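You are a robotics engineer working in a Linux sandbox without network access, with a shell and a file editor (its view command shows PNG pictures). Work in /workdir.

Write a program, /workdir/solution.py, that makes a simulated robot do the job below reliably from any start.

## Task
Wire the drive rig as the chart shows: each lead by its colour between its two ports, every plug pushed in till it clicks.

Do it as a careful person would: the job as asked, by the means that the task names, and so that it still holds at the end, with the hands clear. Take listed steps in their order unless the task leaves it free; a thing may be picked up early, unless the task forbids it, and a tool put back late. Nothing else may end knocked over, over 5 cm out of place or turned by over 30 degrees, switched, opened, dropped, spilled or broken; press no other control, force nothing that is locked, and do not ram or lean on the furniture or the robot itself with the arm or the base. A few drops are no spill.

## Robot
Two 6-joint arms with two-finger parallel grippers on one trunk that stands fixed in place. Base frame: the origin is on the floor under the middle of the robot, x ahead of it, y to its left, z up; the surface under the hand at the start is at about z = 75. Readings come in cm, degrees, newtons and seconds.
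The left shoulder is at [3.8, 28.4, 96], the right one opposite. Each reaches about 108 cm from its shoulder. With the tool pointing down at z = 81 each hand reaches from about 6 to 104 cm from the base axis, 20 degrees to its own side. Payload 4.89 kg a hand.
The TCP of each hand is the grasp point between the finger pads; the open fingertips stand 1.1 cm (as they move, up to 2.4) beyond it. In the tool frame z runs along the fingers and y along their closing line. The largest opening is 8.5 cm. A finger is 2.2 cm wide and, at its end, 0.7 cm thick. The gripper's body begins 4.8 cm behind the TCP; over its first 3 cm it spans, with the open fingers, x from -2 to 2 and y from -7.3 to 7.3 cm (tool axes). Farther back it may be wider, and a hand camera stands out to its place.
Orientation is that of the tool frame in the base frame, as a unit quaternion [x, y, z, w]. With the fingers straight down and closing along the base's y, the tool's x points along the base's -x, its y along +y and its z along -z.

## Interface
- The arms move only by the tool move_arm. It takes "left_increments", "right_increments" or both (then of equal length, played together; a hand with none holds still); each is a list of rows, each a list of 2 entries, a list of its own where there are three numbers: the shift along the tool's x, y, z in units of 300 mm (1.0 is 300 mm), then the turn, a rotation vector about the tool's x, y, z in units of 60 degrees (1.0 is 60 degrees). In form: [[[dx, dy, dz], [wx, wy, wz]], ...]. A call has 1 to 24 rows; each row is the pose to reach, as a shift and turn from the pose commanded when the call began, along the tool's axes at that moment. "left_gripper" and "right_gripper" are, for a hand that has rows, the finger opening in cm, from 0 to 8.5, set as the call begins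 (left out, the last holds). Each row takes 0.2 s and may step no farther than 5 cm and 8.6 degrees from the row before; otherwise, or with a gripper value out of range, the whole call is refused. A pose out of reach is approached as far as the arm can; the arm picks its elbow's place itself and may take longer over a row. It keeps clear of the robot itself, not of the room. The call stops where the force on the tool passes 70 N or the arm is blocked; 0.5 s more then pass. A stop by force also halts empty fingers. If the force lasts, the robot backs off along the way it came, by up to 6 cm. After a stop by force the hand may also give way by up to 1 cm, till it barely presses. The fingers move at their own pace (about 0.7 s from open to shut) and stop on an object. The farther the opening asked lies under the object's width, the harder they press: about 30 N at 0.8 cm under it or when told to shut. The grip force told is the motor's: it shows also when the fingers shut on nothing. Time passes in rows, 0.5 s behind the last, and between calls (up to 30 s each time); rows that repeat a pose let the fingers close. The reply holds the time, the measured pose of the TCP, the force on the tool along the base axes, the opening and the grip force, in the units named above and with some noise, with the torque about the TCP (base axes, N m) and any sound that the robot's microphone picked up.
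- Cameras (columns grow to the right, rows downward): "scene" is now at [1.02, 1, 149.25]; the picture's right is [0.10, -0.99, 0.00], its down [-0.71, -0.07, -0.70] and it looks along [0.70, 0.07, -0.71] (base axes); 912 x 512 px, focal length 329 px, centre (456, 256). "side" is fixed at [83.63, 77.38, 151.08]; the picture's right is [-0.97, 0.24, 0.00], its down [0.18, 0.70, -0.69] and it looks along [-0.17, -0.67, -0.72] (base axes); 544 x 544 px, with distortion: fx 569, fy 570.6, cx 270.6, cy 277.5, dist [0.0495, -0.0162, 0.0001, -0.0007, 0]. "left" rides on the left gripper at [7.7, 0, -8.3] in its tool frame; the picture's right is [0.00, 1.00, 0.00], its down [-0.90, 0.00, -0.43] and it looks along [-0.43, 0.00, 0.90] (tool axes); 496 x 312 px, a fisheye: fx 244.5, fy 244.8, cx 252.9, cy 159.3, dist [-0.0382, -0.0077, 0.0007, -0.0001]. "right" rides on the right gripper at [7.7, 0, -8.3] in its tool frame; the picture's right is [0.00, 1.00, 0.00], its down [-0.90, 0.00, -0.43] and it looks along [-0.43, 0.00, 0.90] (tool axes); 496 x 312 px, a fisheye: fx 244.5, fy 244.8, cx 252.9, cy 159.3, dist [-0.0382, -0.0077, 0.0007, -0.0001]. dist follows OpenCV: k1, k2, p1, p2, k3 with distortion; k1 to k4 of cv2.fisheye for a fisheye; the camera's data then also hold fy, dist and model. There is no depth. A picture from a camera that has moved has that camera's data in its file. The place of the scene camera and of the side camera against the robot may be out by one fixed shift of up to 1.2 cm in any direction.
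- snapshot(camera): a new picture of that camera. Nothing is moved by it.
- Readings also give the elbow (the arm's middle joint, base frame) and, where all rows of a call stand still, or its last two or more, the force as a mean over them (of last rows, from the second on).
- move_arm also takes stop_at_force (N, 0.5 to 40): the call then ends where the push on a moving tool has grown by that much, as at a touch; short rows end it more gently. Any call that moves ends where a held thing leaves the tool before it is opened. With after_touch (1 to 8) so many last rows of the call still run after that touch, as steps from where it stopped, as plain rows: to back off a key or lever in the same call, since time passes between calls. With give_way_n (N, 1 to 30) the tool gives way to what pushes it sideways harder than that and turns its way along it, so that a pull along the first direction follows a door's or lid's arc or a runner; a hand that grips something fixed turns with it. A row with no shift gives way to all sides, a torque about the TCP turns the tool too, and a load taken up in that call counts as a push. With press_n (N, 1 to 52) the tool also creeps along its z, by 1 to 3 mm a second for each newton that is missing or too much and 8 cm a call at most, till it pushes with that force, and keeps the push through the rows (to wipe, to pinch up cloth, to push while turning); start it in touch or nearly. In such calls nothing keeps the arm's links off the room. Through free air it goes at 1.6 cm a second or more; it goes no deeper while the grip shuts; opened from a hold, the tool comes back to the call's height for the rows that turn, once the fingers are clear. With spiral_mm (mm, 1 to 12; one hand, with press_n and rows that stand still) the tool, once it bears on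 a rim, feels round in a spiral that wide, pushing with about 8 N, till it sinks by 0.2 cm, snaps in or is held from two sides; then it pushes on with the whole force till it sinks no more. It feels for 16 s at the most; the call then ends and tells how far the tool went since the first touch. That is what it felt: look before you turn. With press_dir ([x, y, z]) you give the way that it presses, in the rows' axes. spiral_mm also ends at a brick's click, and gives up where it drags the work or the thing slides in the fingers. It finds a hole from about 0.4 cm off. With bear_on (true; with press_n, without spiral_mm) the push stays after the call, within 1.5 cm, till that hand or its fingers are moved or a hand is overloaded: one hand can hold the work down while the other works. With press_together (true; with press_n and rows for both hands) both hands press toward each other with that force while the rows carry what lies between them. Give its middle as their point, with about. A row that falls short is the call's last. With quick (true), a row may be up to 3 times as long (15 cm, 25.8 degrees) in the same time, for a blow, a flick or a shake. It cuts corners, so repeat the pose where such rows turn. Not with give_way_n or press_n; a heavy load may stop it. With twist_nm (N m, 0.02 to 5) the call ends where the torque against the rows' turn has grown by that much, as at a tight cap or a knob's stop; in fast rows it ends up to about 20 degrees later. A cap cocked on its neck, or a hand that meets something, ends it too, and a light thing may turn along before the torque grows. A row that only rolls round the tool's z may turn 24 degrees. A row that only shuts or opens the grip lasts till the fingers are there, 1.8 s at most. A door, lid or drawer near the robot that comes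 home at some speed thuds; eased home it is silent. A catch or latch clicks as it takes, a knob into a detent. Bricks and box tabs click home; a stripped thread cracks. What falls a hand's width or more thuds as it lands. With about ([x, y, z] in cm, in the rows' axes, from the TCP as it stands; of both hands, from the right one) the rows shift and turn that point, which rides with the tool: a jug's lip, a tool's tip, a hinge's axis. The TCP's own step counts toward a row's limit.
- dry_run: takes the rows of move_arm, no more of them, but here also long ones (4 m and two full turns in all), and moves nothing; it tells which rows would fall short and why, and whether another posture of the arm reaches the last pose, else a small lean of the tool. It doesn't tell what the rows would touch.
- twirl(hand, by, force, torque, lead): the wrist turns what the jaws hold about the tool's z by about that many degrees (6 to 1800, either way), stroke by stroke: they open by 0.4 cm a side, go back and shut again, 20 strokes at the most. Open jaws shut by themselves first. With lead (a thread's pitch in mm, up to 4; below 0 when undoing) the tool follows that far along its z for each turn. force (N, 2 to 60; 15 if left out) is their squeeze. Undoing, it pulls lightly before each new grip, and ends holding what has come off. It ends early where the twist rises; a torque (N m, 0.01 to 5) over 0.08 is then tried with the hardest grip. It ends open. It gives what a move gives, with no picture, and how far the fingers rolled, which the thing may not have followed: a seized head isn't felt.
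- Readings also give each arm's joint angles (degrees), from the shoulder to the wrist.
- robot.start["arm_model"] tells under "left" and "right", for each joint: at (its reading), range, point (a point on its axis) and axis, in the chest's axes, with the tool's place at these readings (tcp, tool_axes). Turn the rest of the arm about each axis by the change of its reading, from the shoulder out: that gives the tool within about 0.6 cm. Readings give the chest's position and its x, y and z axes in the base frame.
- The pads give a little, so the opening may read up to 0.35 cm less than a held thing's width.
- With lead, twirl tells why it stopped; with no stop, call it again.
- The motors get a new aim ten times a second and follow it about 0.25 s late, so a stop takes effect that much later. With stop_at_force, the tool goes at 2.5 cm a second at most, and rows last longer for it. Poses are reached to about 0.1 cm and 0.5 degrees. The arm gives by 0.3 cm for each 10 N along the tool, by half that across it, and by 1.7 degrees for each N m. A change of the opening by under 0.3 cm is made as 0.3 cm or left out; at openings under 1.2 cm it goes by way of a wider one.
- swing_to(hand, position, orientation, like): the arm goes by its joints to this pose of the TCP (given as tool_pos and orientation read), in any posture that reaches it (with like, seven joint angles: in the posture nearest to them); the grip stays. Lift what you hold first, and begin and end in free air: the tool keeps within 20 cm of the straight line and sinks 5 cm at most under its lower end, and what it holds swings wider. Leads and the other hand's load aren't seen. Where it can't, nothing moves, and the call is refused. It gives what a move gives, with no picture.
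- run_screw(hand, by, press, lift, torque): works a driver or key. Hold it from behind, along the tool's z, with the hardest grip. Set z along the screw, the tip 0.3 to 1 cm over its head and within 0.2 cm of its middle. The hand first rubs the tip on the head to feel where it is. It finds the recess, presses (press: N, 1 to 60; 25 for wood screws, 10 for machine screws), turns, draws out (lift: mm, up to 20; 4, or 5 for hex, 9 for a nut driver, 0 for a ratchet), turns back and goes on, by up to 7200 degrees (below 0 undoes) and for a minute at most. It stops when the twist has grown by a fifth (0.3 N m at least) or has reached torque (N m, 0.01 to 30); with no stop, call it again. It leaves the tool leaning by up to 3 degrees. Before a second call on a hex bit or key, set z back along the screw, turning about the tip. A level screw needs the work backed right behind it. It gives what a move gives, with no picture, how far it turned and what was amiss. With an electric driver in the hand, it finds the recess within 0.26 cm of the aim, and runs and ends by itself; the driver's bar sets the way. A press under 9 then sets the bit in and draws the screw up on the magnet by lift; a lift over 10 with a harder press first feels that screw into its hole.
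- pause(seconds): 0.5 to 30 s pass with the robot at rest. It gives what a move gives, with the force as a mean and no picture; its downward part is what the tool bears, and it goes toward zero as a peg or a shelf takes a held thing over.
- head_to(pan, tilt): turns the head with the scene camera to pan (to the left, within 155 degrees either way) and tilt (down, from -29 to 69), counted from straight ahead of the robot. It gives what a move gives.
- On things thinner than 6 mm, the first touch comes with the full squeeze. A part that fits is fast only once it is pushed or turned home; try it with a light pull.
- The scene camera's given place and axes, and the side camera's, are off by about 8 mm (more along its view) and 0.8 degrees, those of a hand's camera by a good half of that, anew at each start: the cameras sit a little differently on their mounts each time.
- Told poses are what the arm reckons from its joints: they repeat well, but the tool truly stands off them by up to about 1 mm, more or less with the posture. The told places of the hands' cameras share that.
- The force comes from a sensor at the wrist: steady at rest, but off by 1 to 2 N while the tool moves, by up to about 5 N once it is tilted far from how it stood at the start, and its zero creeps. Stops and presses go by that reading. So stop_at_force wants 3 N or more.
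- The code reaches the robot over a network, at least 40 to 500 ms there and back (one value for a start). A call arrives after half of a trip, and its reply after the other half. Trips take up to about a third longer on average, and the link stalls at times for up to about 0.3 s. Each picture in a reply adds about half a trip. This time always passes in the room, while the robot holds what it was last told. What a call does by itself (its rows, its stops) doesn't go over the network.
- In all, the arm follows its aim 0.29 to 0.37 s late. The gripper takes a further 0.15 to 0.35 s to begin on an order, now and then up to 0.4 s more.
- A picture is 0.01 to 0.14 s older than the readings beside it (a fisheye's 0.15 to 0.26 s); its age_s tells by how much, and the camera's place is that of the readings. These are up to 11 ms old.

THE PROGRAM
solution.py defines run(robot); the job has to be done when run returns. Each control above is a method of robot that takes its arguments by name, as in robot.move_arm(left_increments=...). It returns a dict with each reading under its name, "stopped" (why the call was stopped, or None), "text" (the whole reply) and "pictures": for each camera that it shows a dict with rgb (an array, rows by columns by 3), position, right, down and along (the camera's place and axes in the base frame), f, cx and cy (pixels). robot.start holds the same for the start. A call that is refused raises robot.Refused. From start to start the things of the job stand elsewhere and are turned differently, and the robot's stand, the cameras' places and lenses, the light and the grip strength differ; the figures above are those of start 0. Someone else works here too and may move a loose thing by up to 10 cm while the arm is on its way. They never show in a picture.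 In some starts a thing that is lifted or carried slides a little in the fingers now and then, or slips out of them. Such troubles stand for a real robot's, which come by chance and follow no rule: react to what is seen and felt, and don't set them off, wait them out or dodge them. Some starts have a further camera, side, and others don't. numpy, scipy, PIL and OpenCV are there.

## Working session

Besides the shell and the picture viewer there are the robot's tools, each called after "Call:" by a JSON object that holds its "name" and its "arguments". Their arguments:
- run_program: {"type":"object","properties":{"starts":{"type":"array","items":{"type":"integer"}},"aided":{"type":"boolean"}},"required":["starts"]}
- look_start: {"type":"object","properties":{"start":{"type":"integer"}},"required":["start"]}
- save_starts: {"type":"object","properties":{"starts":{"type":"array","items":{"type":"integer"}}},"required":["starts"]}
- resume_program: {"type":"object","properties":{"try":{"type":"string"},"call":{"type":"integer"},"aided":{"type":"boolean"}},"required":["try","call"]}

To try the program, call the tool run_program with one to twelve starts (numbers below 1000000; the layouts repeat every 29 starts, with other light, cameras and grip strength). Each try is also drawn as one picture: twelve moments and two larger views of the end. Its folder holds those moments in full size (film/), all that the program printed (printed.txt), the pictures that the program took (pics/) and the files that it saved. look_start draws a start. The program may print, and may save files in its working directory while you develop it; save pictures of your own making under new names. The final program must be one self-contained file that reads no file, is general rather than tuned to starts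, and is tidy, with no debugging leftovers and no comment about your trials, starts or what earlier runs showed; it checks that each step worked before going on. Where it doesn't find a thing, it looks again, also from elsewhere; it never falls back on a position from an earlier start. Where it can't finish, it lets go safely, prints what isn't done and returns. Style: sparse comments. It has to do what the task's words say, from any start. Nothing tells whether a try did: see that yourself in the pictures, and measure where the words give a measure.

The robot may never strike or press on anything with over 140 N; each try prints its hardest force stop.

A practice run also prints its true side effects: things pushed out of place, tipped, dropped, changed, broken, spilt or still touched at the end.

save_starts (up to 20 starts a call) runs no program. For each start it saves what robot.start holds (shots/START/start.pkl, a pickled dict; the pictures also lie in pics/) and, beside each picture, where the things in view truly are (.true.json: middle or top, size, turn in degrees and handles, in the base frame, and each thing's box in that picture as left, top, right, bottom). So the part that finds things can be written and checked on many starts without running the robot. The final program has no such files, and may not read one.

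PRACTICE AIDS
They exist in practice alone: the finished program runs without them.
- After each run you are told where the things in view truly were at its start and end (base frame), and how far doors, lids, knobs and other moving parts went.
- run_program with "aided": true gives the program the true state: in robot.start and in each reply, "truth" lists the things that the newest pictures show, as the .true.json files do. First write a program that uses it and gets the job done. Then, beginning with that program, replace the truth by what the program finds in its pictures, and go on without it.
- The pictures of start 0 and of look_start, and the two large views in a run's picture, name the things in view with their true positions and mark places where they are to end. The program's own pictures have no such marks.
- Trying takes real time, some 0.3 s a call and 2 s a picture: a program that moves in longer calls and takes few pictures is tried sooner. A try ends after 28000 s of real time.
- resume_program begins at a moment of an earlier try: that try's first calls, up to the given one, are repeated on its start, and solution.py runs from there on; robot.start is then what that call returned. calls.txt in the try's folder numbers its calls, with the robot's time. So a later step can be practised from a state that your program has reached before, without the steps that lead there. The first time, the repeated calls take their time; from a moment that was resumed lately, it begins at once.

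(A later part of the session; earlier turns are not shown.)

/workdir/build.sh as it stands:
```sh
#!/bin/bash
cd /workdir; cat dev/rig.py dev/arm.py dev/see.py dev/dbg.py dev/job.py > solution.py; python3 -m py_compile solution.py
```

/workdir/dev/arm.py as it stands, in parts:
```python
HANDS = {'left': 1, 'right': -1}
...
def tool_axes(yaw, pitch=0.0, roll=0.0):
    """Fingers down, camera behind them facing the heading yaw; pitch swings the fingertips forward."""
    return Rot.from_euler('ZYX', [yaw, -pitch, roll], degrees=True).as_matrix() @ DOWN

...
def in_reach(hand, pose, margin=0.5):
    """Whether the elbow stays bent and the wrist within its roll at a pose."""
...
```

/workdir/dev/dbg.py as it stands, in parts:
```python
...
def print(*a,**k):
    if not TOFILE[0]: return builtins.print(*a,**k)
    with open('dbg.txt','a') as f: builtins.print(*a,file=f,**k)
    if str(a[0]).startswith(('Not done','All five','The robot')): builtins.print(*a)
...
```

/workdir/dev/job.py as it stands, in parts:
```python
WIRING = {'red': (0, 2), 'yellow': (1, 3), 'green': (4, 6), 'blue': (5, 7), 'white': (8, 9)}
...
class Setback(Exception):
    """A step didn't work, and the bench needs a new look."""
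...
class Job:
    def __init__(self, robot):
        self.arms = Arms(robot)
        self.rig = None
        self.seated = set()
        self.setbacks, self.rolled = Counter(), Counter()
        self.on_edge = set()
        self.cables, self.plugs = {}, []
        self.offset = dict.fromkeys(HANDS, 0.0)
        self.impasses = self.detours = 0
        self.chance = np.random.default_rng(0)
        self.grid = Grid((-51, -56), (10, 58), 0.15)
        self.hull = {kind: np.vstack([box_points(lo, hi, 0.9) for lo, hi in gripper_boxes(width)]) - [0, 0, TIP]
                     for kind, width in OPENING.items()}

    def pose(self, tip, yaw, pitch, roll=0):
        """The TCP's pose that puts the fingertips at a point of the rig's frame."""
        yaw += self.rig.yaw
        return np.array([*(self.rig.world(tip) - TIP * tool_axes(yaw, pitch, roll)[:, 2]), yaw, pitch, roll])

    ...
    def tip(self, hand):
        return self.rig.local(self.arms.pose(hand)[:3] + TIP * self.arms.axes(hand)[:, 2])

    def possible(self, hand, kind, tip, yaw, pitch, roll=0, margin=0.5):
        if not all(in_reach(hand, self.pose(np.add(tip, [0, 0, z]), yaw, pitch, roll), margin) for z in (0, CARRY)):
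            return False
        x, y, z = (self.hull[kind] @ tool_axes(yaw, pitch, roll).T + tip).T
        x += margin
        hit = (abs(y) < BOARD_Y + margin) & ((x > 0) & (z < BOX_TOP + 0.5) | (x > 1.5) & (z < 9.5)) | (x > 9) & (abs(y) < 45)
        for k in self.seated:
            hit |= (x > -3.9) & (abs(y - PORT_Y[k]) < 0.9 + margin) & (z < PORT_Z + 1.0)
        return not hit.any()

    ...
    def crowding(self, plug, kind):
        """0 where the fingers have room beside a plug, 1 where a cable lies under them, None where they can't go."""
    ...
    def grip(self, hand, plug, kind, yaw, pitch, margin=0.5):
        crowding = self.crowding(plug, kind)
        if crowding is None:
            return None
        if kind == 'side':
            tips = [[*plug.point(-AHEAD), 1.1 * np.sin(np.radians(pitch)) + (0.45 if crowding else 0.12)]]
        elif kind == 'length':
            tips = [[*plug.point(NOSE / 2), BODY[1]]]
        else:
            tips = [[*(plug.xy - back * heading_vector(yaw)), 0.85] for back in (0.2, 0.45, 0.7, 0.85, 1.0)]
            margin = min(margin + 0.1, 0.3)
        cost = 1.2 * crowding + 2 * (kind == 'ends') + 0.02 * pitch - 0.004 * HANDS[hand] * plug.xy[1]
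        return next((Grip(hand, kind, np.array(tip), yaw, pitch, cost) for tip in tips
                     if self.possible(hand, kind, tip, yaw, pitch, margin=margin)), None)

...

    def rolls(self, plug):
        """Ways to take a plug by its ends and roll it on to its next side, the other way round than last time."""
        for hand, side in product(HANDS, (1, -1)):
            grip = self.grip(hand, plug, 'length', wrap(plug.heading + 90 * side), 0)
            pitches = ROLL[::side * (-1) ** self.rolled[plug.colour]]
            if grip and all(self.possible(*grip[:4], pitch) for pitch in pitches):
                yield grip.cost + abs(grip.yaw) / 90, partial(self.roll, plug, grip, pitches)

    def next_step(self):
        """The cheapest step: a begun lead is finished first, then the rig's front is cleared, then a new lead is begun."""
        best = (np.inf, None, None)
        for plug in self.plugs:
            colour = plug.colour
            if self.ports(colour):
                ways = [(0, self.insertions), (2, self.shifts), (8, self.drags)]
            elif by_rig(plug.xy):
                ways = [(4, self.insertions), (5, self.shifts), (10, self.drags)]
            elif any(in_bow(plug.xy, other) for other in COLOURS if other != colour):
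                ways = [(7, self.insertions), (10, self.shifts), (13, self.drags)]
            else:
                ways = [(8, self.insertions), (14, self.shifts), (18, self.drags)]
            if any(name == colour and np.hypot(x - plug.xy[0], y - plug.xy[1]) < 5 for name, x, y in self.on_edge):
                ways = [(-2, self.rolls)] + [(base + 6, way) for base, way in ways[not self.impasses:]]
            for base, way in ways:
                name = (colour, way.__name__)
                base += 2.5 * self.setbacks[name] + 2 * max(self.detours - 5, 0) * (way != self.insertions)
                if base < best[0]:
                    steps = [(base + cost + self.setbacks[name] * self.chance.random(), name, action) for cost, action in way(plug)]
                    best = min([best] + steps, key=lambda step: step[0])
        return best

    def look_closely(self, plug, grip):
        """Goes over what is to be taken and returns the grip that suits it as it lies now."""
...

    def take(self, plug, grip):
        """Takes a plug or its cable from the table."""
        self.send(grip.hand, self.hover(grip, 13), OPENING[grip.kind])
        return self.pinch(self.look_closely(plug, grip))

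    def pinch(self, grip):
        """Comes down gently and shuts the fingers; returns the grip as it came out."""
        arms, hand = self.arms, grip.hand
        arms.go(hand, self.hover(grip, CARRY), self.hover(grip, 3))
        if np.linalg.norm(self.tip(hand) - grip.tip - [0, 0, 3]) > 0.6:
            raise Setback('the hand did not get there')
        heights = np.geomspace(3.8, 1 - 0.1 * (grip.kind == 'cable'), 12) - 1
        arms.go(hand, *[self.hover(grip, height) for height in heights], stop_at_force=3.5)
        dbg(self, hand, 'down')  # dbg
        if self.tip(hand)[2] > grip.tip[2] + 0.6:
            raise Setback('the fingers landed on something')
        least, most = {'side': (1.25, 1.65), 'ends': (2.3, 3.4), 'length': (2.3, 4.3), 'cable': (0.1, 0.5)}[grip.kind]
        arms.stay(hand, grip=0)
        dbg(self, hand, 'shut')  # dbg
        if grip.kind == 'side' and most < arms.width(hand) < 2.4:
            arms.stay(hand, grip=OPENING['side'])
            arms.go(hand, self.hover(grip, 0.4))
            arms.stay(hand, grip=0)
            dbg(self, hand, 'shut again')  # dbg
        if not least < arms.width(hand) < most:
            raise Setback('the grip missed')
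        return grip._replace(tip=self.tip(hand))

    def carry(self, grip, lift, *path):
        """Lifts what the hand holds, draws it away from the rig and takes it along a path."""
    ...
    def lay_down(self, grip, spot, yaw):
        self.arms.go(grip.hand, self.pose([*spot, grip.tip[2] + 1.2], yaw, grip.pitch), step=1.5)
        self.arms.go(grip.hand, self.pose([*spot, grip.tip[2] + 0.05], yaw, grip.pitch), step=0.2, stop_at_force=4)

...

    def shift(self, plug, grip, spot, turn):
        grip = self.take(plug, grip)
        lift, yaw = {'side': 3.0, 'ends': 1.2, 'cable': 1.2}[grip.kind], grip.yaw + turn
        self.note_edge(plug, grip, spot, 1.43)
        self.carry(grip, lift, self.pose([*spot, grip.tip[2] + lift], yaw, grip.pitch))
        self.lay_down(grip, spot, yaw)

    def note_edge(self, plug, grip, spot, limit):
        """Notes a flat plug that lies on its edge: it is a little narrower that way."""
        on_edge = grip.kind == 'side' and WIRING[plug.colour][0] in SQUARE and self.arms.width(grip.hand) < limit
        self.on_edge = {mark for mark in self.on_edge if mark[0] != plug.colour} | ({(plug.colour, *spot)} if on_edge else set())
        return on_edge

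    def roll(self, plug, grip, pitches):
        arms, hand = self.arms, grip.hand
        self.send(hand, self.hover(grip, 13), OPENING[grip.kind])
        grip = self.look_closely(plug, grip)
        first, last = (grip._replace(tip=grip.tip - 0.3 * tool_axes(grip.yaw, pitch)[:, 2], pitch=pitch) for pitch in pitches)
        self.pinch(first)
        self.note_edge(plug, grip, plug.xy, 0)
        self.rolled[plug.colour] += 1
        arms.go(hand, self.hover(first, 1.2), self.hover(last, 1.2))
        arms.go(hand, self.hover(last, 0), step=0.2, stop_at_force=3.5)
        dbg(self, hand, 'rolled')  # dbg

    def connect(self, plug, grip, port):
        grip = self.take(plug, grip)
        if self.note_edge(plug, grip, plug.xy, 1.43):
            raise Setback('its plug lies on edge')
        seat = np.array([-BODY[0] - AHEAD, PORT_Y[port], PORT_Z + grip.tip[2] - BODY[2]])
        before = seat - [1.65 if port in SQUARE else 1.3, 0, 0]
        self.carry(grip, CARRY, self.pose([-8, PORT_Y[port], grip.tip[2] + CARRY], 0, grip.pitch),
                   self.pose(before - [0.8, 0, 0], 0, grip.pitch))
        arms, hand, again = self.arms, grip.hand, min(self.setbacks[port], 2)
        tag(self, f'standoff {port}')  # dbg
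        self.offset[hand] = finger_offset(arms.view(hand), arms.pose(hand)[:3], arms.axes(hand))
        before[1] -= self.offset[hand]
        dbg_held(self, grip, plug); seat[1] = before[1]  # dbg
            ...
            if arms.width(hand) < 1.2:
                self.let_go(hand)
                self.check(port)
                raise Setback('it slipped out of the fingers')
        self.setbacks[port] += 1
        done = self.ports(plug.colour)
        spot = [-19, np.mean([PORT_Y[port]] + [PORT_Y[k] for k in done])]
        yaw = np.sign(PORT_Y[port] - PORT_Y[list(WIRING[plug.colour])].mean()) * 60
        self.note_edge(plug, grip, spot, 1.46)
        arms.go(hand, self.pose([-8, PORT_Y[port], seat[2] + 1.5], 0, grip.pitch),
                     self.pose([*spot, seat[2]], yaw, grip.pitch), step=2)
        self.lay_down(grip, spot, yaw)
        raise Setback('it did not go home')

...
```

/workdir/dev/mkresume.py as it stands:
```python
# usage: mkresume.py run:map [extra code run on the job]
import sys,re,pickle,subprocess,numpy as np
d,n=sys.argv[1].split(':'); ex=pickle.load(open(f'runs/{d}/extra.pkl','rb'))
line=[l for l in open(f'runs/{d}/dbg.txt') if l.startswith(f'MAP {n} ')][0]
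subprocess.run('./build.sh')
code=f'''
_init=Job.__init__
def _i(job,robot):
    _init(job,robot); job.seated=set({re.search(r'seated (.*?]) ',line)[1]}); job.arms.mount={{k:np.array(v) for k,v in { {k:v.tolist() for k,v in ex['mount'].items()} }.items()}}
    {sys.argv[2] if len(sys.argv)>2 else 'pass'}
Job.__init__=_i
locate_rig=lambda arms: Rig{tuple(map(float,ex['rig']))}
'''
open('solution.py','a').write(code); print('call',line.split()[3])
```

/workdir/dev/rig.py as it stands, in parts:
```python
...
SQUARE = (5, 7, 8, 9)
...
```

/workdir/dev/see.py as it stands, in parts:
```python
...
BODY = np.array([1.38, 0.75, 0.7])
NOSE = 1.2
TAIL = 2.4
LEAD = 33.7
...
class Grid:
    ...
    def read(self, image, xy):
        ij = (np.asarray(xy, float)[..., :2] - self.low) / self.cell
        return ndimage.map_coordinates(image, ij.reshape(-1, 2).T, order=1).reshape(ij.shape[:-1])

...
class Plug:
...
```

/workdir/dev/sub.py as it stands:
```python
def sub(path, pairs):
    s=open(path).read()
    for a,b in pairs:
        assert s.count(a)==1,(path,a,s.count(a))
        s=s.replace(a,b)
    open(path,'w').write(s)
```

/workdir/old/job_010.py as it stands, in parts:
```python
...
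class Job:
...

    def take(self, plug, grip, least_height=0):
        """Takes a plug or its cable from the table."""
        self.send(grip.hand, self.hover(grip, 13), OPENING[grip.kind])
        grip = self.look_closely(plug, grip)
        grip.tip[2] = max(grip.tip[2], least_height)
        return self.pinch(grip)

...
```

View /workdir/v/a.png

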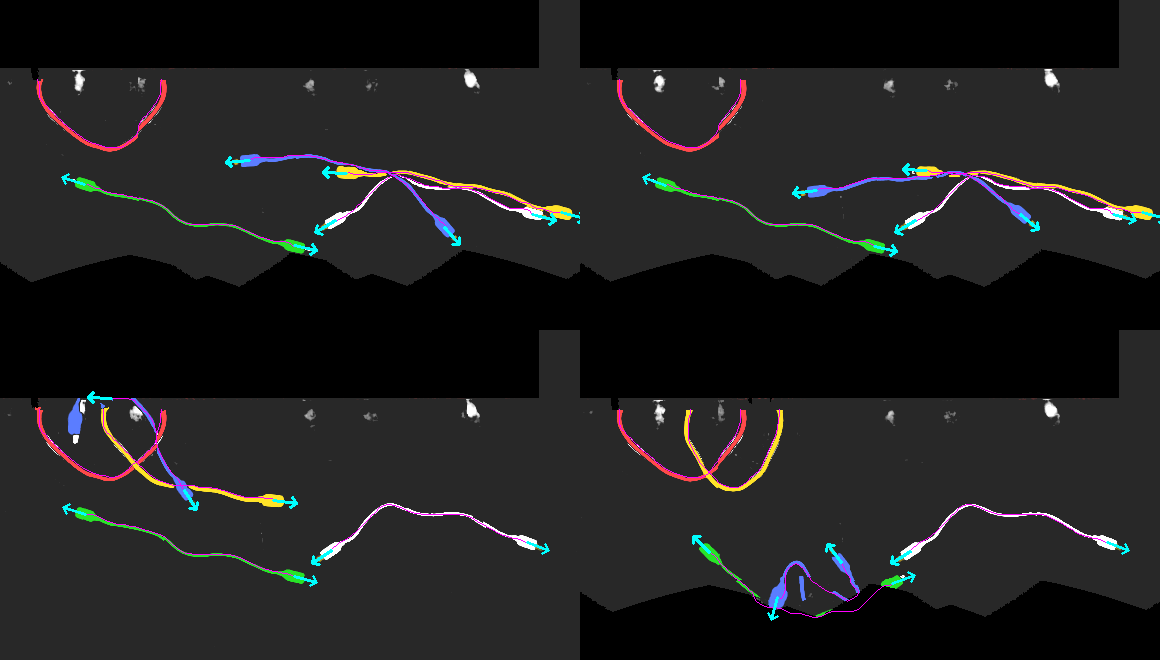

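```bash
cd /workdir && cp old/job_010.py dev/job.py && cat > /tmp/e2.py <<'EOF'
exec(open('dev/sub.py').read())
s=open('dev/job.py').read()
a=s.index("    def rolls(self, plug):"); b=s.index("    def next_step(self):")
s=s[:a]+s[b:]
a=s.index("    def shift(self, plug, grip, spot, turn):"); b=s.index("    def connect(self")
s=s[:a]+'''    def shift(self, plug, grip, spot, turn):
        grip = self.take(plug, grip)
        lift, yaw = {'side': 3.0, 'ends': 1.2, 'cable': 1.2}[grip.kind], grip.yaw + turn
        detour = self.twist(plug, grip) if grip.kind == 'side' and (self.marked(plug) or self.askew(plug, grip)) else []
        self.marks = [mark for mark in self.marks if mark.colour != plug.colour or np.linalg.norm(mark.xy - plug.xy) > 5]
        self.carry(grip, lift, *detour, self.pose([*spot, grip.tip[2] + lift], yaw, grip.pitch))
        self.lay_down(grip, spot, yaw)

    def askew(self, plug, grip, least=1.43):
        """Whether the held plug lay on a corner, or a flat one on its edge: it is a little narrower that way."""
        width = self.arms.width(grip.hand)
        return width > 1.65 or (WIRING[plug.colour][0] in SQUARE and width < least)

    def marked(self, plug):
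        return any(mark.colour == plug.colour and np.linalg.norm(mark.xy - plug.xy) < 5 for mark in self.marks)

    def twist(self, plug, grip):
        """A path that wrings the hanging cable, whose set decides which way up its plug lies."""
        x, y = plug.cable[len(plug.cable) * 2 // 5]
        top, low = [min(x, -14), y, 22], [min(x, -14), y, 13]
        for yaw in grip.yaw + self.chance.choice([-1, 1], 20) * self.chance.uniform(130, 190, 20):
            path = [self.pose(tip, angle, 0) for tip, angle in ((top, grip.yaw), (top, yaw), (low, yaw), (top, yaw), (top, grip.yaw))]
            if all(in_reach(grip.hand, pose) for pose in path):
                print('   twist', top, yaw - grip.yaw)  # dbg
                return path
        return []

'''+s[b:]
open('dev/job.py','w').write(s)
sub('dev/job.py',[
("        self.on_edge = set()\n        self.cables, self.plugs = {}, []","        self.cables, self.plugs, self.marks = {}, [], []"),
("""            if any(name == colour and np.hypot(x - plug.xy[0], y - plug.xy[1]) < 5 for name, x, y in self.on_edge):
                ways = [(-2, self.rolls)] + [(base + 6, way) for base, way in ways]
            for base, way in ways:
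""","""            for base, way in ways[self.marked(plug) and not self.impasses:]:
"""),
("""    def take(self, plug, grip, least_height=0):""","""    def take(self, plug, grip):"""),
("""        grip = self.look_closely(plug, grip)
        grip.tip[2] = max(grip.tip[2], least_height)
        return self.pinch(grip)
""","""        grip = self.pinch(self.look_closely(plug, grip))
        if grip.kind == 'side' and self.arms.width(grip.hand) > 1.65 and self.crowding(plug, 'side'):
            raise Setback('the fingers caught a cable as well')
        return grip
"""),
("{'side': (1.25, 1.65), 'ends'","{'side': (1.25, 2.15), 'ends'"),
("if grip.kind == 'side' and most < arms.width(hand) < 2.4:","if grip.kind == 'side' and 1.65 < arms.width(hand) < 2.4:"),
("""        if self.note_edge(plug, grip, plug.xy, 1.43):
            raise Setback('its plug lies on edge')
""","""        if self.askew(plug, grip):
            self.marks.append(plug)
            raise Setback('its plug lies askew')
"""),
("""        self.note_edge(plug, grip, spot, 1.46)
""","""        if self.askew(plug, grip, 1.46):
            self.marks.append(Plug(plug.colour, spot, yaw, 1))
"""),
("""        cost = 1.2 * crowding + 2 * (kind == 'ends') + 0.02 * pitch - 0.004 * HANDS[hand] * plug.xy[1]
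""","""        laden = any(len(plug.cable) - n < 16 for n, _ in plug.underpasses)
        cost = 1.2 * crowding + 3 * laden + 2 * (kind == 'ends') + 0.02 * pitch - 0.004 * HANDS[hand] * plug.xy[1]
"""),
("def possible(self, hand, kind, tip, yaw, pitch, roll=0, margin=0.5):","def possible(self, hand, kind, tip, yaw, pitch, margin=0.5):"),
("self.pose(np.add(tip, [0, 0, z]), yaw, pitch, roll), margin)","self.pose(np.add(tip, [0, 0, z]), yaw, pitch), margin)"),
("(self.hull[kind] @ tool_axes(yaw, pitch, roll).T + tip).T","(self.hull[kind] @ tool_axes(yaw, pitch).T + tip).T"),
("def pose(self, tip, yaw, pitch, roll=0):","def pose(self, tip, yaw, pitch):"),
("TIP * tool_axes(yaw, pitch, roll)[:, 2]), yaw, pitch, roll])","TIP * tool_axes(yaw, pitch)[:, 2]), yaw, pitch, 0])"),
])
sub('dev/see.py',[("NOSE = 1.2\n","")])
EOF
python3 /tmp/e2.py && ./build.sh && python3 dev/replay.py 010_start39:8 010_start39:9 010_start39:10 010_start39:11
```

```text
010_start39:8 0.1 y(-16,-12,88|0.73|33.5|[26]) y(-22,-44,-105|0.78|33.5|[4]) g(-27,-4,-102|0.78|34.0|[]) g(-18,27,72|0.86|34.0|[]) b(-14,2,94|0.85|33.5|[]) b(-24,-27,-139|0.86|33.5|[]) w(-22,-40,-105|0.72|34.0|[10, 20]) w(-23,-10,120|0.87|34.0|[11, 22])
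STEP ('blue', 'shifts') cost 10.4 t 0 left side tip [-14.08   2.18   0.27] yaw -86 pitch 8 -> [-19.   4.] -13.0
010_start39:9 0.1 y(-16,-12,86|0.69|34.0|[27]) y(-22,-44,-106|0.78|34.0|[2]) g(-27,-4,-104|0.82|34.0|[]) g(-18,27,71|0.85|34.0|[]) b(-19,4,96|0.84|33.5|[]) b(-22,-26,-130|0.86|33.5|[]) w(-22,-40,-105|0.72|34.0|[10, 20]) w(-23,-10,121|0.86|34.0|[10, 22])
STEP ('yellow', 'insertions') cost 12.5 t 0 left side tip [-15.69 -12.3    0.6 ] yaw 86 pitch 8 -> 1
010_start39:10 0.0 y(-16,-1,-96|0.82|32.5|[17]) g(-27,-4,-104|0.84|34.0|[]) g(-18,27,72|0.85|34.0|[]) b(-0,23,88|0.00|19.5|[8]) b(-14,12,-146|0.79|19.5|[9]) w(-23,-10,125|0.86|33.5|[]) w(-22,-39,-111|0.88|33.5|[])
STEP ('yellow', 'insertions') cost 0.2 t 0 left side tip [-15.57  -0.86   0.27] yaw -96 pitch 8 -> 3
010_start39:11 0.1 g(-27,-4,-101|0.80|33.5|[]) g(-18,27,72|0.85|33.5|[]) b(-4,29,-178|0.80|27.5|[20]) b(-18,18,-159|0.83|27.5|[6]) w(-23,-10,123|0.87|33.5|[]) w(-22,-39,-111|0.88|33.5|[])
STEP ('blue', 'drags') cost 11.0 t 0 left cable tip [-5.38 20.97  0.  ] yaw 22 pitch 0 -> [-31.   6.] -80.0
```

```bash
cd /workdir && sed -i 's/3 \* laden/4 * laden/' dev/job.py && python3 dev/mkresume.py 010_start39:17
```

```text
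call 370
```

Call:
{"name": "resume_program", "arguments": {"try": "010_start39", "call": 370, "aided": true}}

```text
start 39: the program ran to its end; ended at 1088 s after 253 calls; force stops 0; side effects: none; picture: runs/018_start39/film.png
truly, at the start (base frame, cm): red lead middle [83.6, 26.8, 75.3]; red plug middle [83.5, 43.2, 75.7], turned 0.0 degrees; red plug middle [83.7, 10.4, 75.7], turned -180.0 degrees; yellow lead middle [67.6, -24.4, 75.3]; yellow plug middle [72.2, -8.6, 75.7], turned -16.0 degrees; yellow plug middle [63.0, -40.1, 75.7], turned 164.0 degrees; green lead middle [73.9, 31.6, 75.3]; green plug middle [69.2, 47.3, 75.7], turned 17.0 degrees; green plug middle [78.6, 15.8, 75.7], turned -163.0 degrees; blue lead middle [77.8, -6.5, 75.3]; blue plug middle [73.6, 9.6, 75.7], turned 15.0 degrees; blue plug middle [81.9, -22.5, 75.7], turned -165.0 degrees; white lead middle [66.5, -15.5, 75.3]; white plug middle [68.6, 1.0, 75.7], turned -7.0 degrees; white plug middle [64.2, -31.9, 75.7], turned 171.0 degrees
truly, at the end (base frame, cm): red lead middle [76.2, 27.9, 76.8]; red plug middle [83.6, 37.5, 78.6], turned -90.0 degrees; red plug middle [83.6, 18.5, 78.6], turned -90.0 degrees; yellow lead middle [75.5, 20.8, 76.7]; yellow plug middle [83.6, 28.0, 78.6], turned -90.0 degrees; yellow plug middle [83.6, 13.5, 78.6], turned -90.0 degrees; green lead middle [75.3, 1.2, 76.9]; green plug middle [83.6, 8.5, 78.6], turned -90.0 degrees; green plug middle [83.6, -6.0, 78.6], turned -90.0 degrees; blue lead middle [76.9, -6.6, 77.8]; blue plug middle [83.8, -15.5, 78.6], turned 90.0 degrees; blue plug middle [83.8, 3.5, 78.6], turned -90.0 degrees; white lead middle [74.9, -25.6, 76.8]; white plug middle [83.8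, -20.5, 78.6], turned -90.0 degrees; white plug middle [83.8, -30.0, 78.6], turned -90.0 degrees
All five leads are plugged in.
```

```bash
cd /workdir && python3 dev/sum.py '018_*' | cut -c1-2500; grep "twist" runs/018_start39/dbg.txt
```

```text
== runs/018_start39
; 645 b dra l cable -16 -7 >[-27 -16 ] -54 0 w0.29; 675 b ins l side -24 4 >5 |F14; 719 b ins r side -21 -18 >7 w1.41
blue lead: its plug lies askew; 740 b shi r side -21 -18 >[-17 -20 ] -12 0 w1.41; 807 b ins r side -18 -20 >7 w2.0 w2.03
blue lead: its plug lies askew; 830 b shi r side -18 -20 >[-17 -20 ] -34 0 w2.03 w2.03; 899 b ins r side -19 -16 >7 [0.01 0.04 0.2 ] tilt 81  | |F14
C0 C1 C2 C3 C4 C5 C6 C7 C8 C9
END seated [0, 1, 2, 3, 4, 5, 6, 7, 8, 9] t 1088.0  r2:-1.48 r0:-1.56 y3:-1.46 y1:-1.52 g6:-1.37 g4:-1.44 b7:-1.33 b5:-1.41 w9:-1.26 w8:-1.31
All five leads are plugged in.
   twist [-14, np.float64(-4.503686891481873), 22] 186.62808561652545
   twist [-14, np.float64(-4.824791830109835), 22] 187.74538558746286
```

```bash
cd /workdir && ./build.sh && cp dev/job.py old/job_018.py && tail -3 solution.py
```

```text
    tag(job, 'end'); job.arms.picture('scene'); dbg_end(job)  # dbg
    undone = [colour for colour in COLOURS if len(job.ports(colour)) < 2]
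    print(f'Not done: the {", ".join(undone)} lead.' if undone else 'All five leads are plugged in.')
```

Call:
{"name": "run_program", "arguments": {"starts": [48,49,50,51,52,53,54,55,56,57], "aided": true}}

```text
start 48: the program ran to its end; ended at 869 s after 451 calls; force stops 0; side effects: none; picture: runs/019_start48/film.png
truly, at the start (base frame, cm): red lead middle [80.4, 23.5, 75.3]; red plug middle [83.0, 39.7, 75.7], turned -9.0 degrees; red plug middle [77.8, 7.3, 75.7], turned 171.0 degrees; yellow lead middle [71.3, -24.7, 75.3]; yellow plug middle [67.1, -8.8, 75.7], turned 15.0 degrees; yellow plug middle [75.4, -40.6, 75.7], turned -165.0 degrees; green lead middle [62.1, 18.2, 75.3]; green plug middle [56.6, 33.7, 75.7], turned 19.0 degrees; green plug middle [67.5, 2.7, 75.7], turned -161.0 degrees; blue lead middle [83.5, -11.4, 75.3]; blue plug middle [87.5, 4.7, 75.7], turned -14.0 degrees; blue plug middle [79.5, -27.5, 75.7], turned 166.0 degrees; white lead middle [77.2, -16.5, 75.3]; white plug middle [78.9, 0.0, 75.7], turned -6.0 degrees; white plug middle [75.5, -33.0, 75.7], turned 174.0 degrees
truly, at the end (base frame, cm): red lead middle [81.1, 27.9, 77.1]; red plug middle [88.6, 37.5, 78.6], turned -90.0 degrees; red plug middle [88.6, 18.5, 78.6], turned -90.0 degrees; yellow lead middle [80.2, 20.7, 77.2]; yellow plug middle [88.6, 28.0, 78.6], turned -89.0 degrees; yellow plug middle [88.6, 13.5, 78.7], turned -90.0 degrees; green lead middle [80.3, 1.2, 76.8]; green plug middle [88.6, 8.5, 78.6], turned -90.0 degrees; green plug middle [88.6, -6.0, 78.6], turned -90.0 degrees; blue lead middle [81.1, -6.0, 77.3]; blue plug middle [88.8, 3.5, 78.6], turned -90.0 degrees; blue plug middle [88.8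, -15.5, 78.6], turned -90.0 degrees; white lead middle [80.0, -24.4, 76.6]; white plug middle [88.8, -20.5, 78.6], turned -90.0 degrees; white plug middle [88.8, -30.0, 78.6], turned -90.0 degrees
All five leads are plugged in.

start 49: the program ran to its end; ended at 902 s after 498 calls; force stops 0; side effects: none; picture: runs/019_start49/film.png
truly, at the start (base frame, cm): red lead middle [72.9, 20.5, 75.3]; red plug middle [72.6, 37.0, 75.7], turned 1.0 degrees; red plug middle [73.3, 4.1, 75.7], turned -179.0 degrees; yellow lead middle [51.7, -6.5, 75.3]; yellow plug middle [55.7, 9.5, 75.7], turned -14.0 degrees; yellow plug middle [47.6, -22.4, 75.7], turned 166.0 degrees; green lead middle [76.3, 40.8, 75.3]; green plug middle [75.8, 57.2, 75.7], turned 2.0 degrees; green plug middle [76.7, 24.4, 75.7], turned -178.0 degrees; blue lead middle [81.7, -22.7, 75.3]; blue plug middle [80.3, -6.2, 75.7], turned 5.0 degrees; blue plug middle [83.0, -39.3, 75.7], turned -175.0 degrees; white lead middle [70.3, -17.4, 75.3]; white plug middle [69.5, -0.8, 75.7], turned 3.0 degrees; white plug middle [71.1, -34.0, 75.7], turned -177.0 degrees
truly, at the end (base frame, cm): red lead middle [76.1, 28.0, 77.1]; red plug middle [83.6, 37.5, 78.6], turned -90.0 degrees; red plug middle [83.6, 18.5, 78.6], turned -90.0 degrees; yellow lead middle [75.3, 20.8, 77.0]; yellow plug middle [83.6, 28.0, 78.6], turned -90.0 degrees; yellow plug middle [83.6, 13.5, 78.6], turned -90.0 degrees; green lead middle [75.2, 1.3, 77.0]; green plug middle [83.6, 8.5, 78.6], turned -90.0 degrees; green plug middle [83.6, -6.0, 78.6], turned -90.0 degrees; blue lead middle [76.1, -6.0, 77.1]; blue plug middle [83.8, 3.5, 78.6], turned -89.0 degrees; blue plug middle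 [83.8, -15.5, 78.6], turned -90.0 degrees; white lead middle [74.8, -25.2, 76.9]; white plug middle [83.8, -20.5, 78.6], turned -90.0 degrees; white plug middle [83.8, -30.0, 78.6], turned -90.0 degrees
All five leads are plugged in.

start 50: the program ran to its end; ended at 791 s after 479 calls; force stops 0; side effects: none; picture: runs/019_start50/film.png
truly, at the start (base frame, cm): red lead middle [74.3, 24.8, 75.3]; red plug middle [76.8, 41.0, 75.7], turned -8.0 degrees; red plug middle [71.9, 8.5, 75.7], turned 172.0 degrees; yellow lead middle [57.5, -5.7, 75.3]; yellow plug middle [52.6, 10.0, 75.7], turned 17.0 degrees; yellow plug middle [62.3, -21.4, 75.7], turned -163.0 degrees; green lead middle [64.0, 16.7, 75.3]; green plug middle [64.0, 33.2, 75.7], turned -1.0 degrees; green plug middle [62.6, 0.4, 75.8], turned 168.0 degrees; blue lead middle [79.3, -15.9, 75.3]; blue plug middle [77.2, 0.6, 75.7], turned 7.0 degrees; blue plug middle [81.4, -32.3, 75.7], turned -173.0 degrees; white lead middle [65.0, -8.0, 75.2]; white plug middle [62.6, 8.5, 75.7], turned 8.0 degrees; white plug middle [67.4, -24.4, 75.7], turned -172.0 degrees
truly, at the end (base frame, cm): red lead middle [76.1, 27.9, 77.1]; red plug middle [83.6, 37.5, 78.6], turned -90.0 degrees; red plug middle [83.6, 18.5, 78.6], turned -90.0 degrees; yellow lead middle [75.3, 20.8, 77.0]; yellow plug middle [83.6, 28.0, 78.6], turned -90.0 degrees; yellow plug middle [83.6, 13.5, 78.6], turned -90.0 degrees; green lead middle [75.3, 1.3, 77.0]; green plug middle [83.6, 8.5, 78.6], turned -90.0 degrees; green plug middle [83.6, -6.0, 78.6], turned -90.0 degrees; blue lead middle [76.1, -6.0, 77.3]; blue plug middle [83.8, 3.5, 78.6], turned -90.0 degrees; blue plug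 middle [83.8, -15.5, 78.6], turned -90.0 degrees; white lead middle [74.8, -25.1, 76.8]; white plug middle [83.8, -20.5, 78.6], turned -90.0 degrees; white plug middle [83.8, -30.0, 78.6], turned -90.0 degrees
All five leads are plugged in.

start 51: the program ran to its end; ended at 891 s after 445 calls; force stops 0; side effects: none; picture: runs/019_start51/film.png
truly, at the start (base frame, cm): red lead middle [75.9, 9.2, 75.3]; red plug middle [71.8, 25.1, 75.7], turned 15.0 degrees; red plug middle [80.1, -6.7, 75.7], turned -165.0 degrees; yellow lead middle [52.7, -26.1, 75.3]; yellow plug middle [48.5, -10.2, 75.7], turned 15.0 degrees; yellow plug middle [56.9, -42.0, 75.7], turned -165.0 degrees; green lead middle [68.7, 20.1, 75.3]; green plug middle [66.2, 36.3, 75.7], turned 9.0 degrees; green plug middle [71.1, 3.8, 75.7], turned -171.0 degrees; blue lead middle [72.2, -22.1, 75.3]; blue plug middle [72.1, -5.5, 75.7], turned 0.0 degrees; blue plug middle [72.3, -38.7, 75.7], turned -180.0 degrees; white lead middle [66.1, -29.4, 75.3]; white plug middle [62.7, -13.2, 75.7], turned 12.0 degrees; white plug middle [69.5, -45.7, 75.7], turned -168.0 degrees
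truly, at the end (base frame, cm): red lead middle [76.1, 13.1, 77.1]; red plug middle [83.6, 22.5, 78.6], turned -90.0 degrees; red plug middle [83.6, 3.5, 78.6], turned -90.0 degrees; yellow lead middle [75.3, 5.8, 77.0]; yellow plug middle [83.6, 13.0, 78.6], turned -90.0 degrees; yellow plug middle [83.6, -1.5, 78.6], turned -90.0 degrees; green lead middle [75.2, -13.7, 77.0]; green plug middle [83.6, -6.5, 78.6], turned -90.0 degrees; green plug middle [83.6, -21.0, 78.6], turned -90.0 degrees; blue lead middle [76.1, -21.0, 77.0]; blue plug middle [83.8, -11.5, 78.6], turned -90.0 degrees; blue plug middle [83.8, -30.5, 78.6], turned -90.0 degrees; white lead middle [74.8, -40.2, 76.9]; white plug middle [83.8, -35.5, 78.6], turned -90.0 degrees; white plug middle [83.8, -45.0, 78.6], turned -90.0 degrees
All five leads are plugged in.

start 52: the program ran to its end; ended at 841 s after 430 calls; force stops 0; side effects: none; picture: runs/019_start52/film.png
truly, at the start (base frame, cm): red lead middle [84.2, 19.7, 75.3]; red plug middle [84.0, 36.1, 75.7], turned 1.0 degrees; red plug middle [84.4, 3.3, 75.7], turned -179.0 degrees; yellow lead middle [59.8, -11.7, 75.3]; yellow plug middle [57.7, 4.6, 75.7], turned 7.0 degrees; yellow plug middle [61.9, -28.0, 75.7], turned -173.0 degrees; green lead middle [64.6, 12.6, 75.3]; green plug middle [62.4, 28.8, 75.7], turned 8.0 degrees; green plug middle [66.8, -3.7, 75.7], turned -172.0 degrees; blue lead middle [83.6, -13.4, 75.3]; blue plug middle [80.0, 2.8, 75.7], turned 12.0 degrees; blue plug middle [87.1, -29.7, 75.7], turned -168.0 degrees; white lead middle [78.5, -25.2, 75.3]; white plug middle [84.5, -9.7, 75.7], turned -22.0 degrees; white plug middle [72.4, -40.6, 75.7], turned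 159.0 degrees
truly, at the end (base frame, cm): red lead middle [81.1, 22.9, 77.1]; red plug middle [88.6, 32.5, 78.6], turned -90.0 degrees; red plug middle [88.6, 13.5, 78.6], turned -90.0 degrees; yellow lead middle [80.3, 15.8, 77.0]; yellow plug middle [88.6, 23.0, 78.6], turned -90.0 degrees; yellow plug middle [88.6, 8.5, 78.6], turned -90.0 degrees; green lead middle [80.2, -3.8, 77.0]; green plug middle [88.6, 3.5, 78.6], turned -90.0 degrees; green plug middle [88.6, -11.0, 78.6], turned -90.0 degrees; blue lead middle [81.1, -10.9, 77.1]; blue plug middle [88.8, -1.5, 78.6], turned -90.0 degrees; blue plug middle [88.8, -20.5, 78.6], turned -90.0 degrees; white lead middle [79.8, -30.3, 76.9]; white plug middle [88.8, -25.5, 78.6], turned -90.0 degrees; white plug middle [88.8, -35.0, 78.6], turned -90.0 degrees
All five leads are plugged in.

start 53: the program ran to its end; ended at 1004 s after 515 calls; force stops 0; side effects: none; picture: runs/019_start53/film.png
truly, at the start (base frame, cm): red lead middle [70.3, 26.6, 75.4]; red plug middle [65.1, 42.2, 75.7], turned 15.0 degrees; red plug middle [75.9, 11.2, 75.7], turned -161.0 degrees; yellow lead middle [54.7, -11.3, 75.3]; yellow plug middle [58.2, 4.7, 75.7], turned -13.0 degrees; yellow plug middle [51.1, -27.4, 75.7], turned 167.0 degrees; green lead middle [68.4, 37.5, 75.3]; green plug middle [70.5, 53.8, 75.7], turned -7.0 degrees; green plug middle [66.4, 21.2, 75.7], turned 173.0 degrees; blue lead middle [73.5, -2.1, 75.3]; blue plug middle [71.5, 14.4, 75.7], turned 7.0 degrees; blue plug middle [75.5, -18.6, 75.7], turned -173.0 degrees; white lead middle [68.8, -9.9, 75.3]; white plug middle [71.0, 6.5, 75.7], turned -8.0 degrees; white plug middle [66.5, -26.4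, 75.7], turned 172.0 degrees
truly, at the end (base frame, cm): red lead middle [71.1, 33.0, 77.1]; red plug middle [78.6, 42.5, 78.6], turned -90.0 degrees; red plug middle [78.6, 23.5, 78.6], turned -90.0 degrees; yellow lead middle [70.3, 25.8, 77.0]; yellow plug middle [78.6, 33.0, 78.6], turned -90.0 degrees; yellow plug middle [78.6, 18.5, 78.6], turned -90.0 degrees; green lead middle [70.3, 6.3, 76.9]; green plug middle [78.6, 13.5, 78.6], turned -90.0 degrees; green plug middle [78.6, -1.0, 78.6], turned -90.0 degrees; blue lead middle [71.3, -0.7, 77.0]; blue plug middle [78.8, 8.5, 78.6], turned -90.0 degrees; blue plug middle [78.8, -10.5, 78.6], turned -90.0 degrees; white lead middle [69.8, -20.2, 76.9]; white plug middle [78.8, -15.5, 78.6], turned -90.0 degrees; white plug middle [78.8, -25.0, 78.6], turned -90.0 degrees
All five leads are plugged in.

start 54: the program ran to its end; ended at 859 s after 494 calls; force stops 0; side effects: none; picture: runs/019_start54/film.png
truly, at the start (base frame, cm): red lead middle [77.4, 27.0, 75.3]; red plug middle [83.3, 42.3, 75.7], turned -21.0 degrees; red plug middle [71.6, 11.6, 75.7], turned 159.0 degrees; yellow lead middle [53.9, -8.9, 75.3]; yellow plug middle [49.0, 6.8, 75.7], turned 17.0 degrees; yellow plug middle [58.8, -24.5, 75.7], turned -163.0 degrees; green lead middle [67.2, 22.9, 75.3]; green plug middle [71.3, 38.7, 75.7], turned -15.0 degrees; green plug middle [63.0, 7.0, 75.7], turned 165.0 degrees; blue lead middle [74.9, -16.6, 75.3]; blue plug middle [74.8, 0.0, 75.7], turned 0.0 degrees; blue plug middle [74.9, -33.2, 75.7], turned -180.0 degrees; white lead middle [81.5, -2.4, 75.3]; white plug middle [79.3, 14.0, 75.7], turned 8.0 degrees; white plug middle [83.7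, -18.9, 75.7], turned -172.0 degrees
truly, at the end (base frame, cm): red lead middle [76.1, 32.9, 77.1]; red plug middle [83.6, 42.5, 78.6], turned -90.0 degrees; red plug middle [83.6, 23.5, 78.6], turned -90.0 degrees; yellow lead middle [75.3, 25.8, 77.0]; yellow plug middle [83.6, 33.0, 78.6], turned -90.0 degrees; yellow plug middle [83.6, 18.5, 78.6], turned -90.0 degrees; green lead middle [75.3, 6.2, 76.9]; green plug middle [83.6, 13.5, 78.6], turned -90.0 degrees; green plug middle [83.6, -1.0, 78.6], turned -90.0 degrees; blue lead middle [76.3, -1.2, 76.7]; blue plug middle [83.8, 8.5, 78.6], turned -90.0 degrees; blue plug middle [83.8, -10.5, 78.6], turned -90.0 degrees; white lead middle [74.8, -20.1, 76.9]; white plug middle [83.8, -15.5, 78.6], turned -90.0 degrees; white plug middle [83.8, -25.0, 78.6], turned -90.0 degrees
All five leads are plugged in.

start 55: the program ran to its end; ended at 936 s after 451 calls; force stops 0; side effects: none; picture: runs/019_start55/film.png
truly, at the start (base frame, cm): red lead middle [82.3, 26.6, 75.3]; red plug middle [81.9, 43.1, 75.7], turned 2.0 degrees; red plug middle [82.8, 10.2, 75.7], turned -178.0 degrees; yellow lead middle [67.6, -24.2, 75.2]; yellow plug middle [65.2, -8.0, 75.7], turned 5.0 degrees; yellow plug middle [70.1, -40.5, 75.7], turned -172.0 degrees; green lead middle [57.7, 18.9, 75.3]; green plug middle [61.8, 34.8, 75.7], turned -14.0 degrees; green plug middle [53.7, 3.0, 75.7], turned 166.0 degrees; blue lead middle [78.2, -12.8, 75.3]; blue plug middle [78.2, 3.7, 75.7], turned 5.0 degrees; blue plug middle [74.3, -28.8, 75.7], turned 160.0 degrees; white lead middle [78.7, -26.5, 75.3]; white plug middle [67.9, -14.5, 75.7], turned 43.0 degrees; white plug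 middle [81.8, -41.3, 75.7], turned 165.0 degrees
truly, at the end (base frame, cm): red lead middle [76.1, 28.0, 77.0]; red plug middle [83.6, 37.5, 78.6], turned -90.0 degrees; red plug middle [83.6, 18.5, 78.6], turned -90.0 degrees; yellow lead middle [75.3, 20.8, 76.9]; yellow plug middle [83.6, 28.0, 78.6], turned -90.0 degrees; yellow plug middle [83.6, 13.5, 78.6], turned -90.0 degrees; green lead middle [75.3, 1.3, 76.8]; green plug middle [83.6, 8.5, 78.6], turned -90.0 degrees; green plug middle [83.6, -6.0, 78.6], turned -90.0 degrees; blue lead middle [76.1, -6.0, 77.2]; blue plug middle [83.8, 3.5, 78.6], turned -90.0 degrees; blue plug middle [83.8, -15.5, 78.6], turned -90.0 degrees; white lead middle [74.8, -25.6, 76.9]; white plug middle [83.8, -20.5, 78.6], turned -90.0 degrees; white plug middle [83.8, -30.0, 78.6], turned -90.0 degrees
All five leads are plugged in.

start 56: the program ran to its end; ended at 756 s after 453 calls; force stops 0; side effects: none; picture: runs/019_start56/film.png
truly, at the start (base frame, cm): red lead middle [75.1, 9.4, 75.3]; red plug middle [68.8, 24.6, 75.7], turned 22.0 degrees; red plug middle [81.3, -5.8, 75.7], turned -158.0 degrees; yellow lead middle [68.2, -31.7, 75.3]; yellow plug middle [67.8, -15.3, 75.7], turned 1.0 degrees; yellow plug middle [68.5, -48.1, 75.7], turned -179.0 degrees; green lead middle [58.8, 9.5, 75.3]; green plug middle [60.1, 25.8, 75.7], turned -5.0 degrees; green plug middle [57.3, -6.9, 75.7], turned 175.0 degrees; blue lead middle [81.9, -14.5, 75.3]; blue plug middle [83.4, 2.0, 75.7], turned -5.0 degrees; blue plug middle [80.3, -31.0, 75.7], turned 175.0 degrees; white lead middle [62.2, -15.7, 75.3]; white plug middle [67.8, -0.1, 75.7], turned -20.0 degrees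; white plug middle [56.7, -31.3, 75.7], turned 160.0 degrees
truly, at the end (base frame, cm): red lead middle [76.1, 23.0, 77.0]; red plug middle [83.6, 32.5, 78.6], turned -90.0 degrees; red plug middle [83.6, 13.5, 78.6], turned -90.0 degrees; yellow lead middle [75.3, 15.8, 77.0]; yellow plug middle [83.6, 23.0, 78.6], turned -90.0 degrees; yellow plug middle [83.6, 8.5, 78.6], turned -91.0 degrees; green lead middle [75.2, -3.7, 77.1]; green plug middle [83.6, 3.5, 78.6], turned -90.0 degrees; green plug middle [83.6, -11.0, 78.6], turned -90.0 degrees; blue lead middle [76.1, -11.0, 77.1]; blue plug middle [83.8, -1.5, 78.6], turned -90.0 degrees; blue plug middle [83.8, -20.5, 78.6], turned -90.0 degrees; white lead middle [74.8, -30.3, 76.9]; white plug middle [83.8, -25.5, 78.6], turned -90.0 degrees; white plug middle [83.8, -35.0, 78.6], turned -90.0 degrees
All five leads are plugged in.

start 57: the program ran to its end; ended at 1068 s after 689 calls; force stops 0; side effects: none; picture: runs/019_start57/film.png
truly, at the start (base frame, cm): red lead middle [75.0, 17.9, 75.3]; red plug middle [74.1, 34.4, 75.7], turned 3.0 degrees; red plug middle [75.8, 1.6, 75.7], turned -177.0 degrees; yellow lead middle [52.5, -18.6, 75.3]; yellow plug middle [56.6, -2.7, 75.7], turned -15.0 degrees; yellow plug middle [48.3, -34.5, 75.7], turned 165.0 degrees; green lead middle [61.6, 21.9, 75.3]; green plug middle [62.8, 38.3, 75.7], turned -4.0 degrees; green plug middle [60.4, 5.6, 75.7], turned 176.0 degrees; blue lead middle [72.6, -12.9, 75.3]; blue plug middle [69.7, 3.4, 75.7], turned 10.0 degrees; blue plug middle [75.5, -29.3, 75.7], turned -170.0 degrees; white lead middle [66.6, -28.4, 75.3]; white plug middle [68.2, -11.9, 75.7], turned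 -6.0 degrees; white plug middle [64.9, -45.0, 75.7], turned 174.0 degrees
truly, at the end (base frame, cm): red lead middle [71.1, 22.9, 77.0]; red plug middle [78.6, 32.5, 78.6], turned -90.0 degrees; red plug middle [78.6, 13.5, 78.6], turned -90.0 degrees; yellow lead middle [70.3, 15.8, 76.9]; yellow plug middle [78.6, 23.0, 78.6], turned -90.0 degrees; yellow plug middle [78.6, 8.5, 78.5], turned -90.0 degrees; green lead middle [70.3, -3.7, 76.9]; green plug middle [78.6, 3.5, 78.6], turned -90.0 degrees; green plug middle [78.6, -11.0, 78.6], turned -90.0 degrees; blue lead middle [71.2, -11.0, 77.0]; blue plug middle [78.8, -1.5, 78.6], turned -90.0 degrees; blue plug middle [78.8, -20.5, 78.6], turned -90.0 degrees; white lead middle [69.9, -30.5, 76.9]; white plug middle [78.8, -25.5, 78.6], turned -90.0 degrees; white plug middle [78.8, -35.0, 78.6], turned -90.0 degrees
All five leads are plugged in.
```

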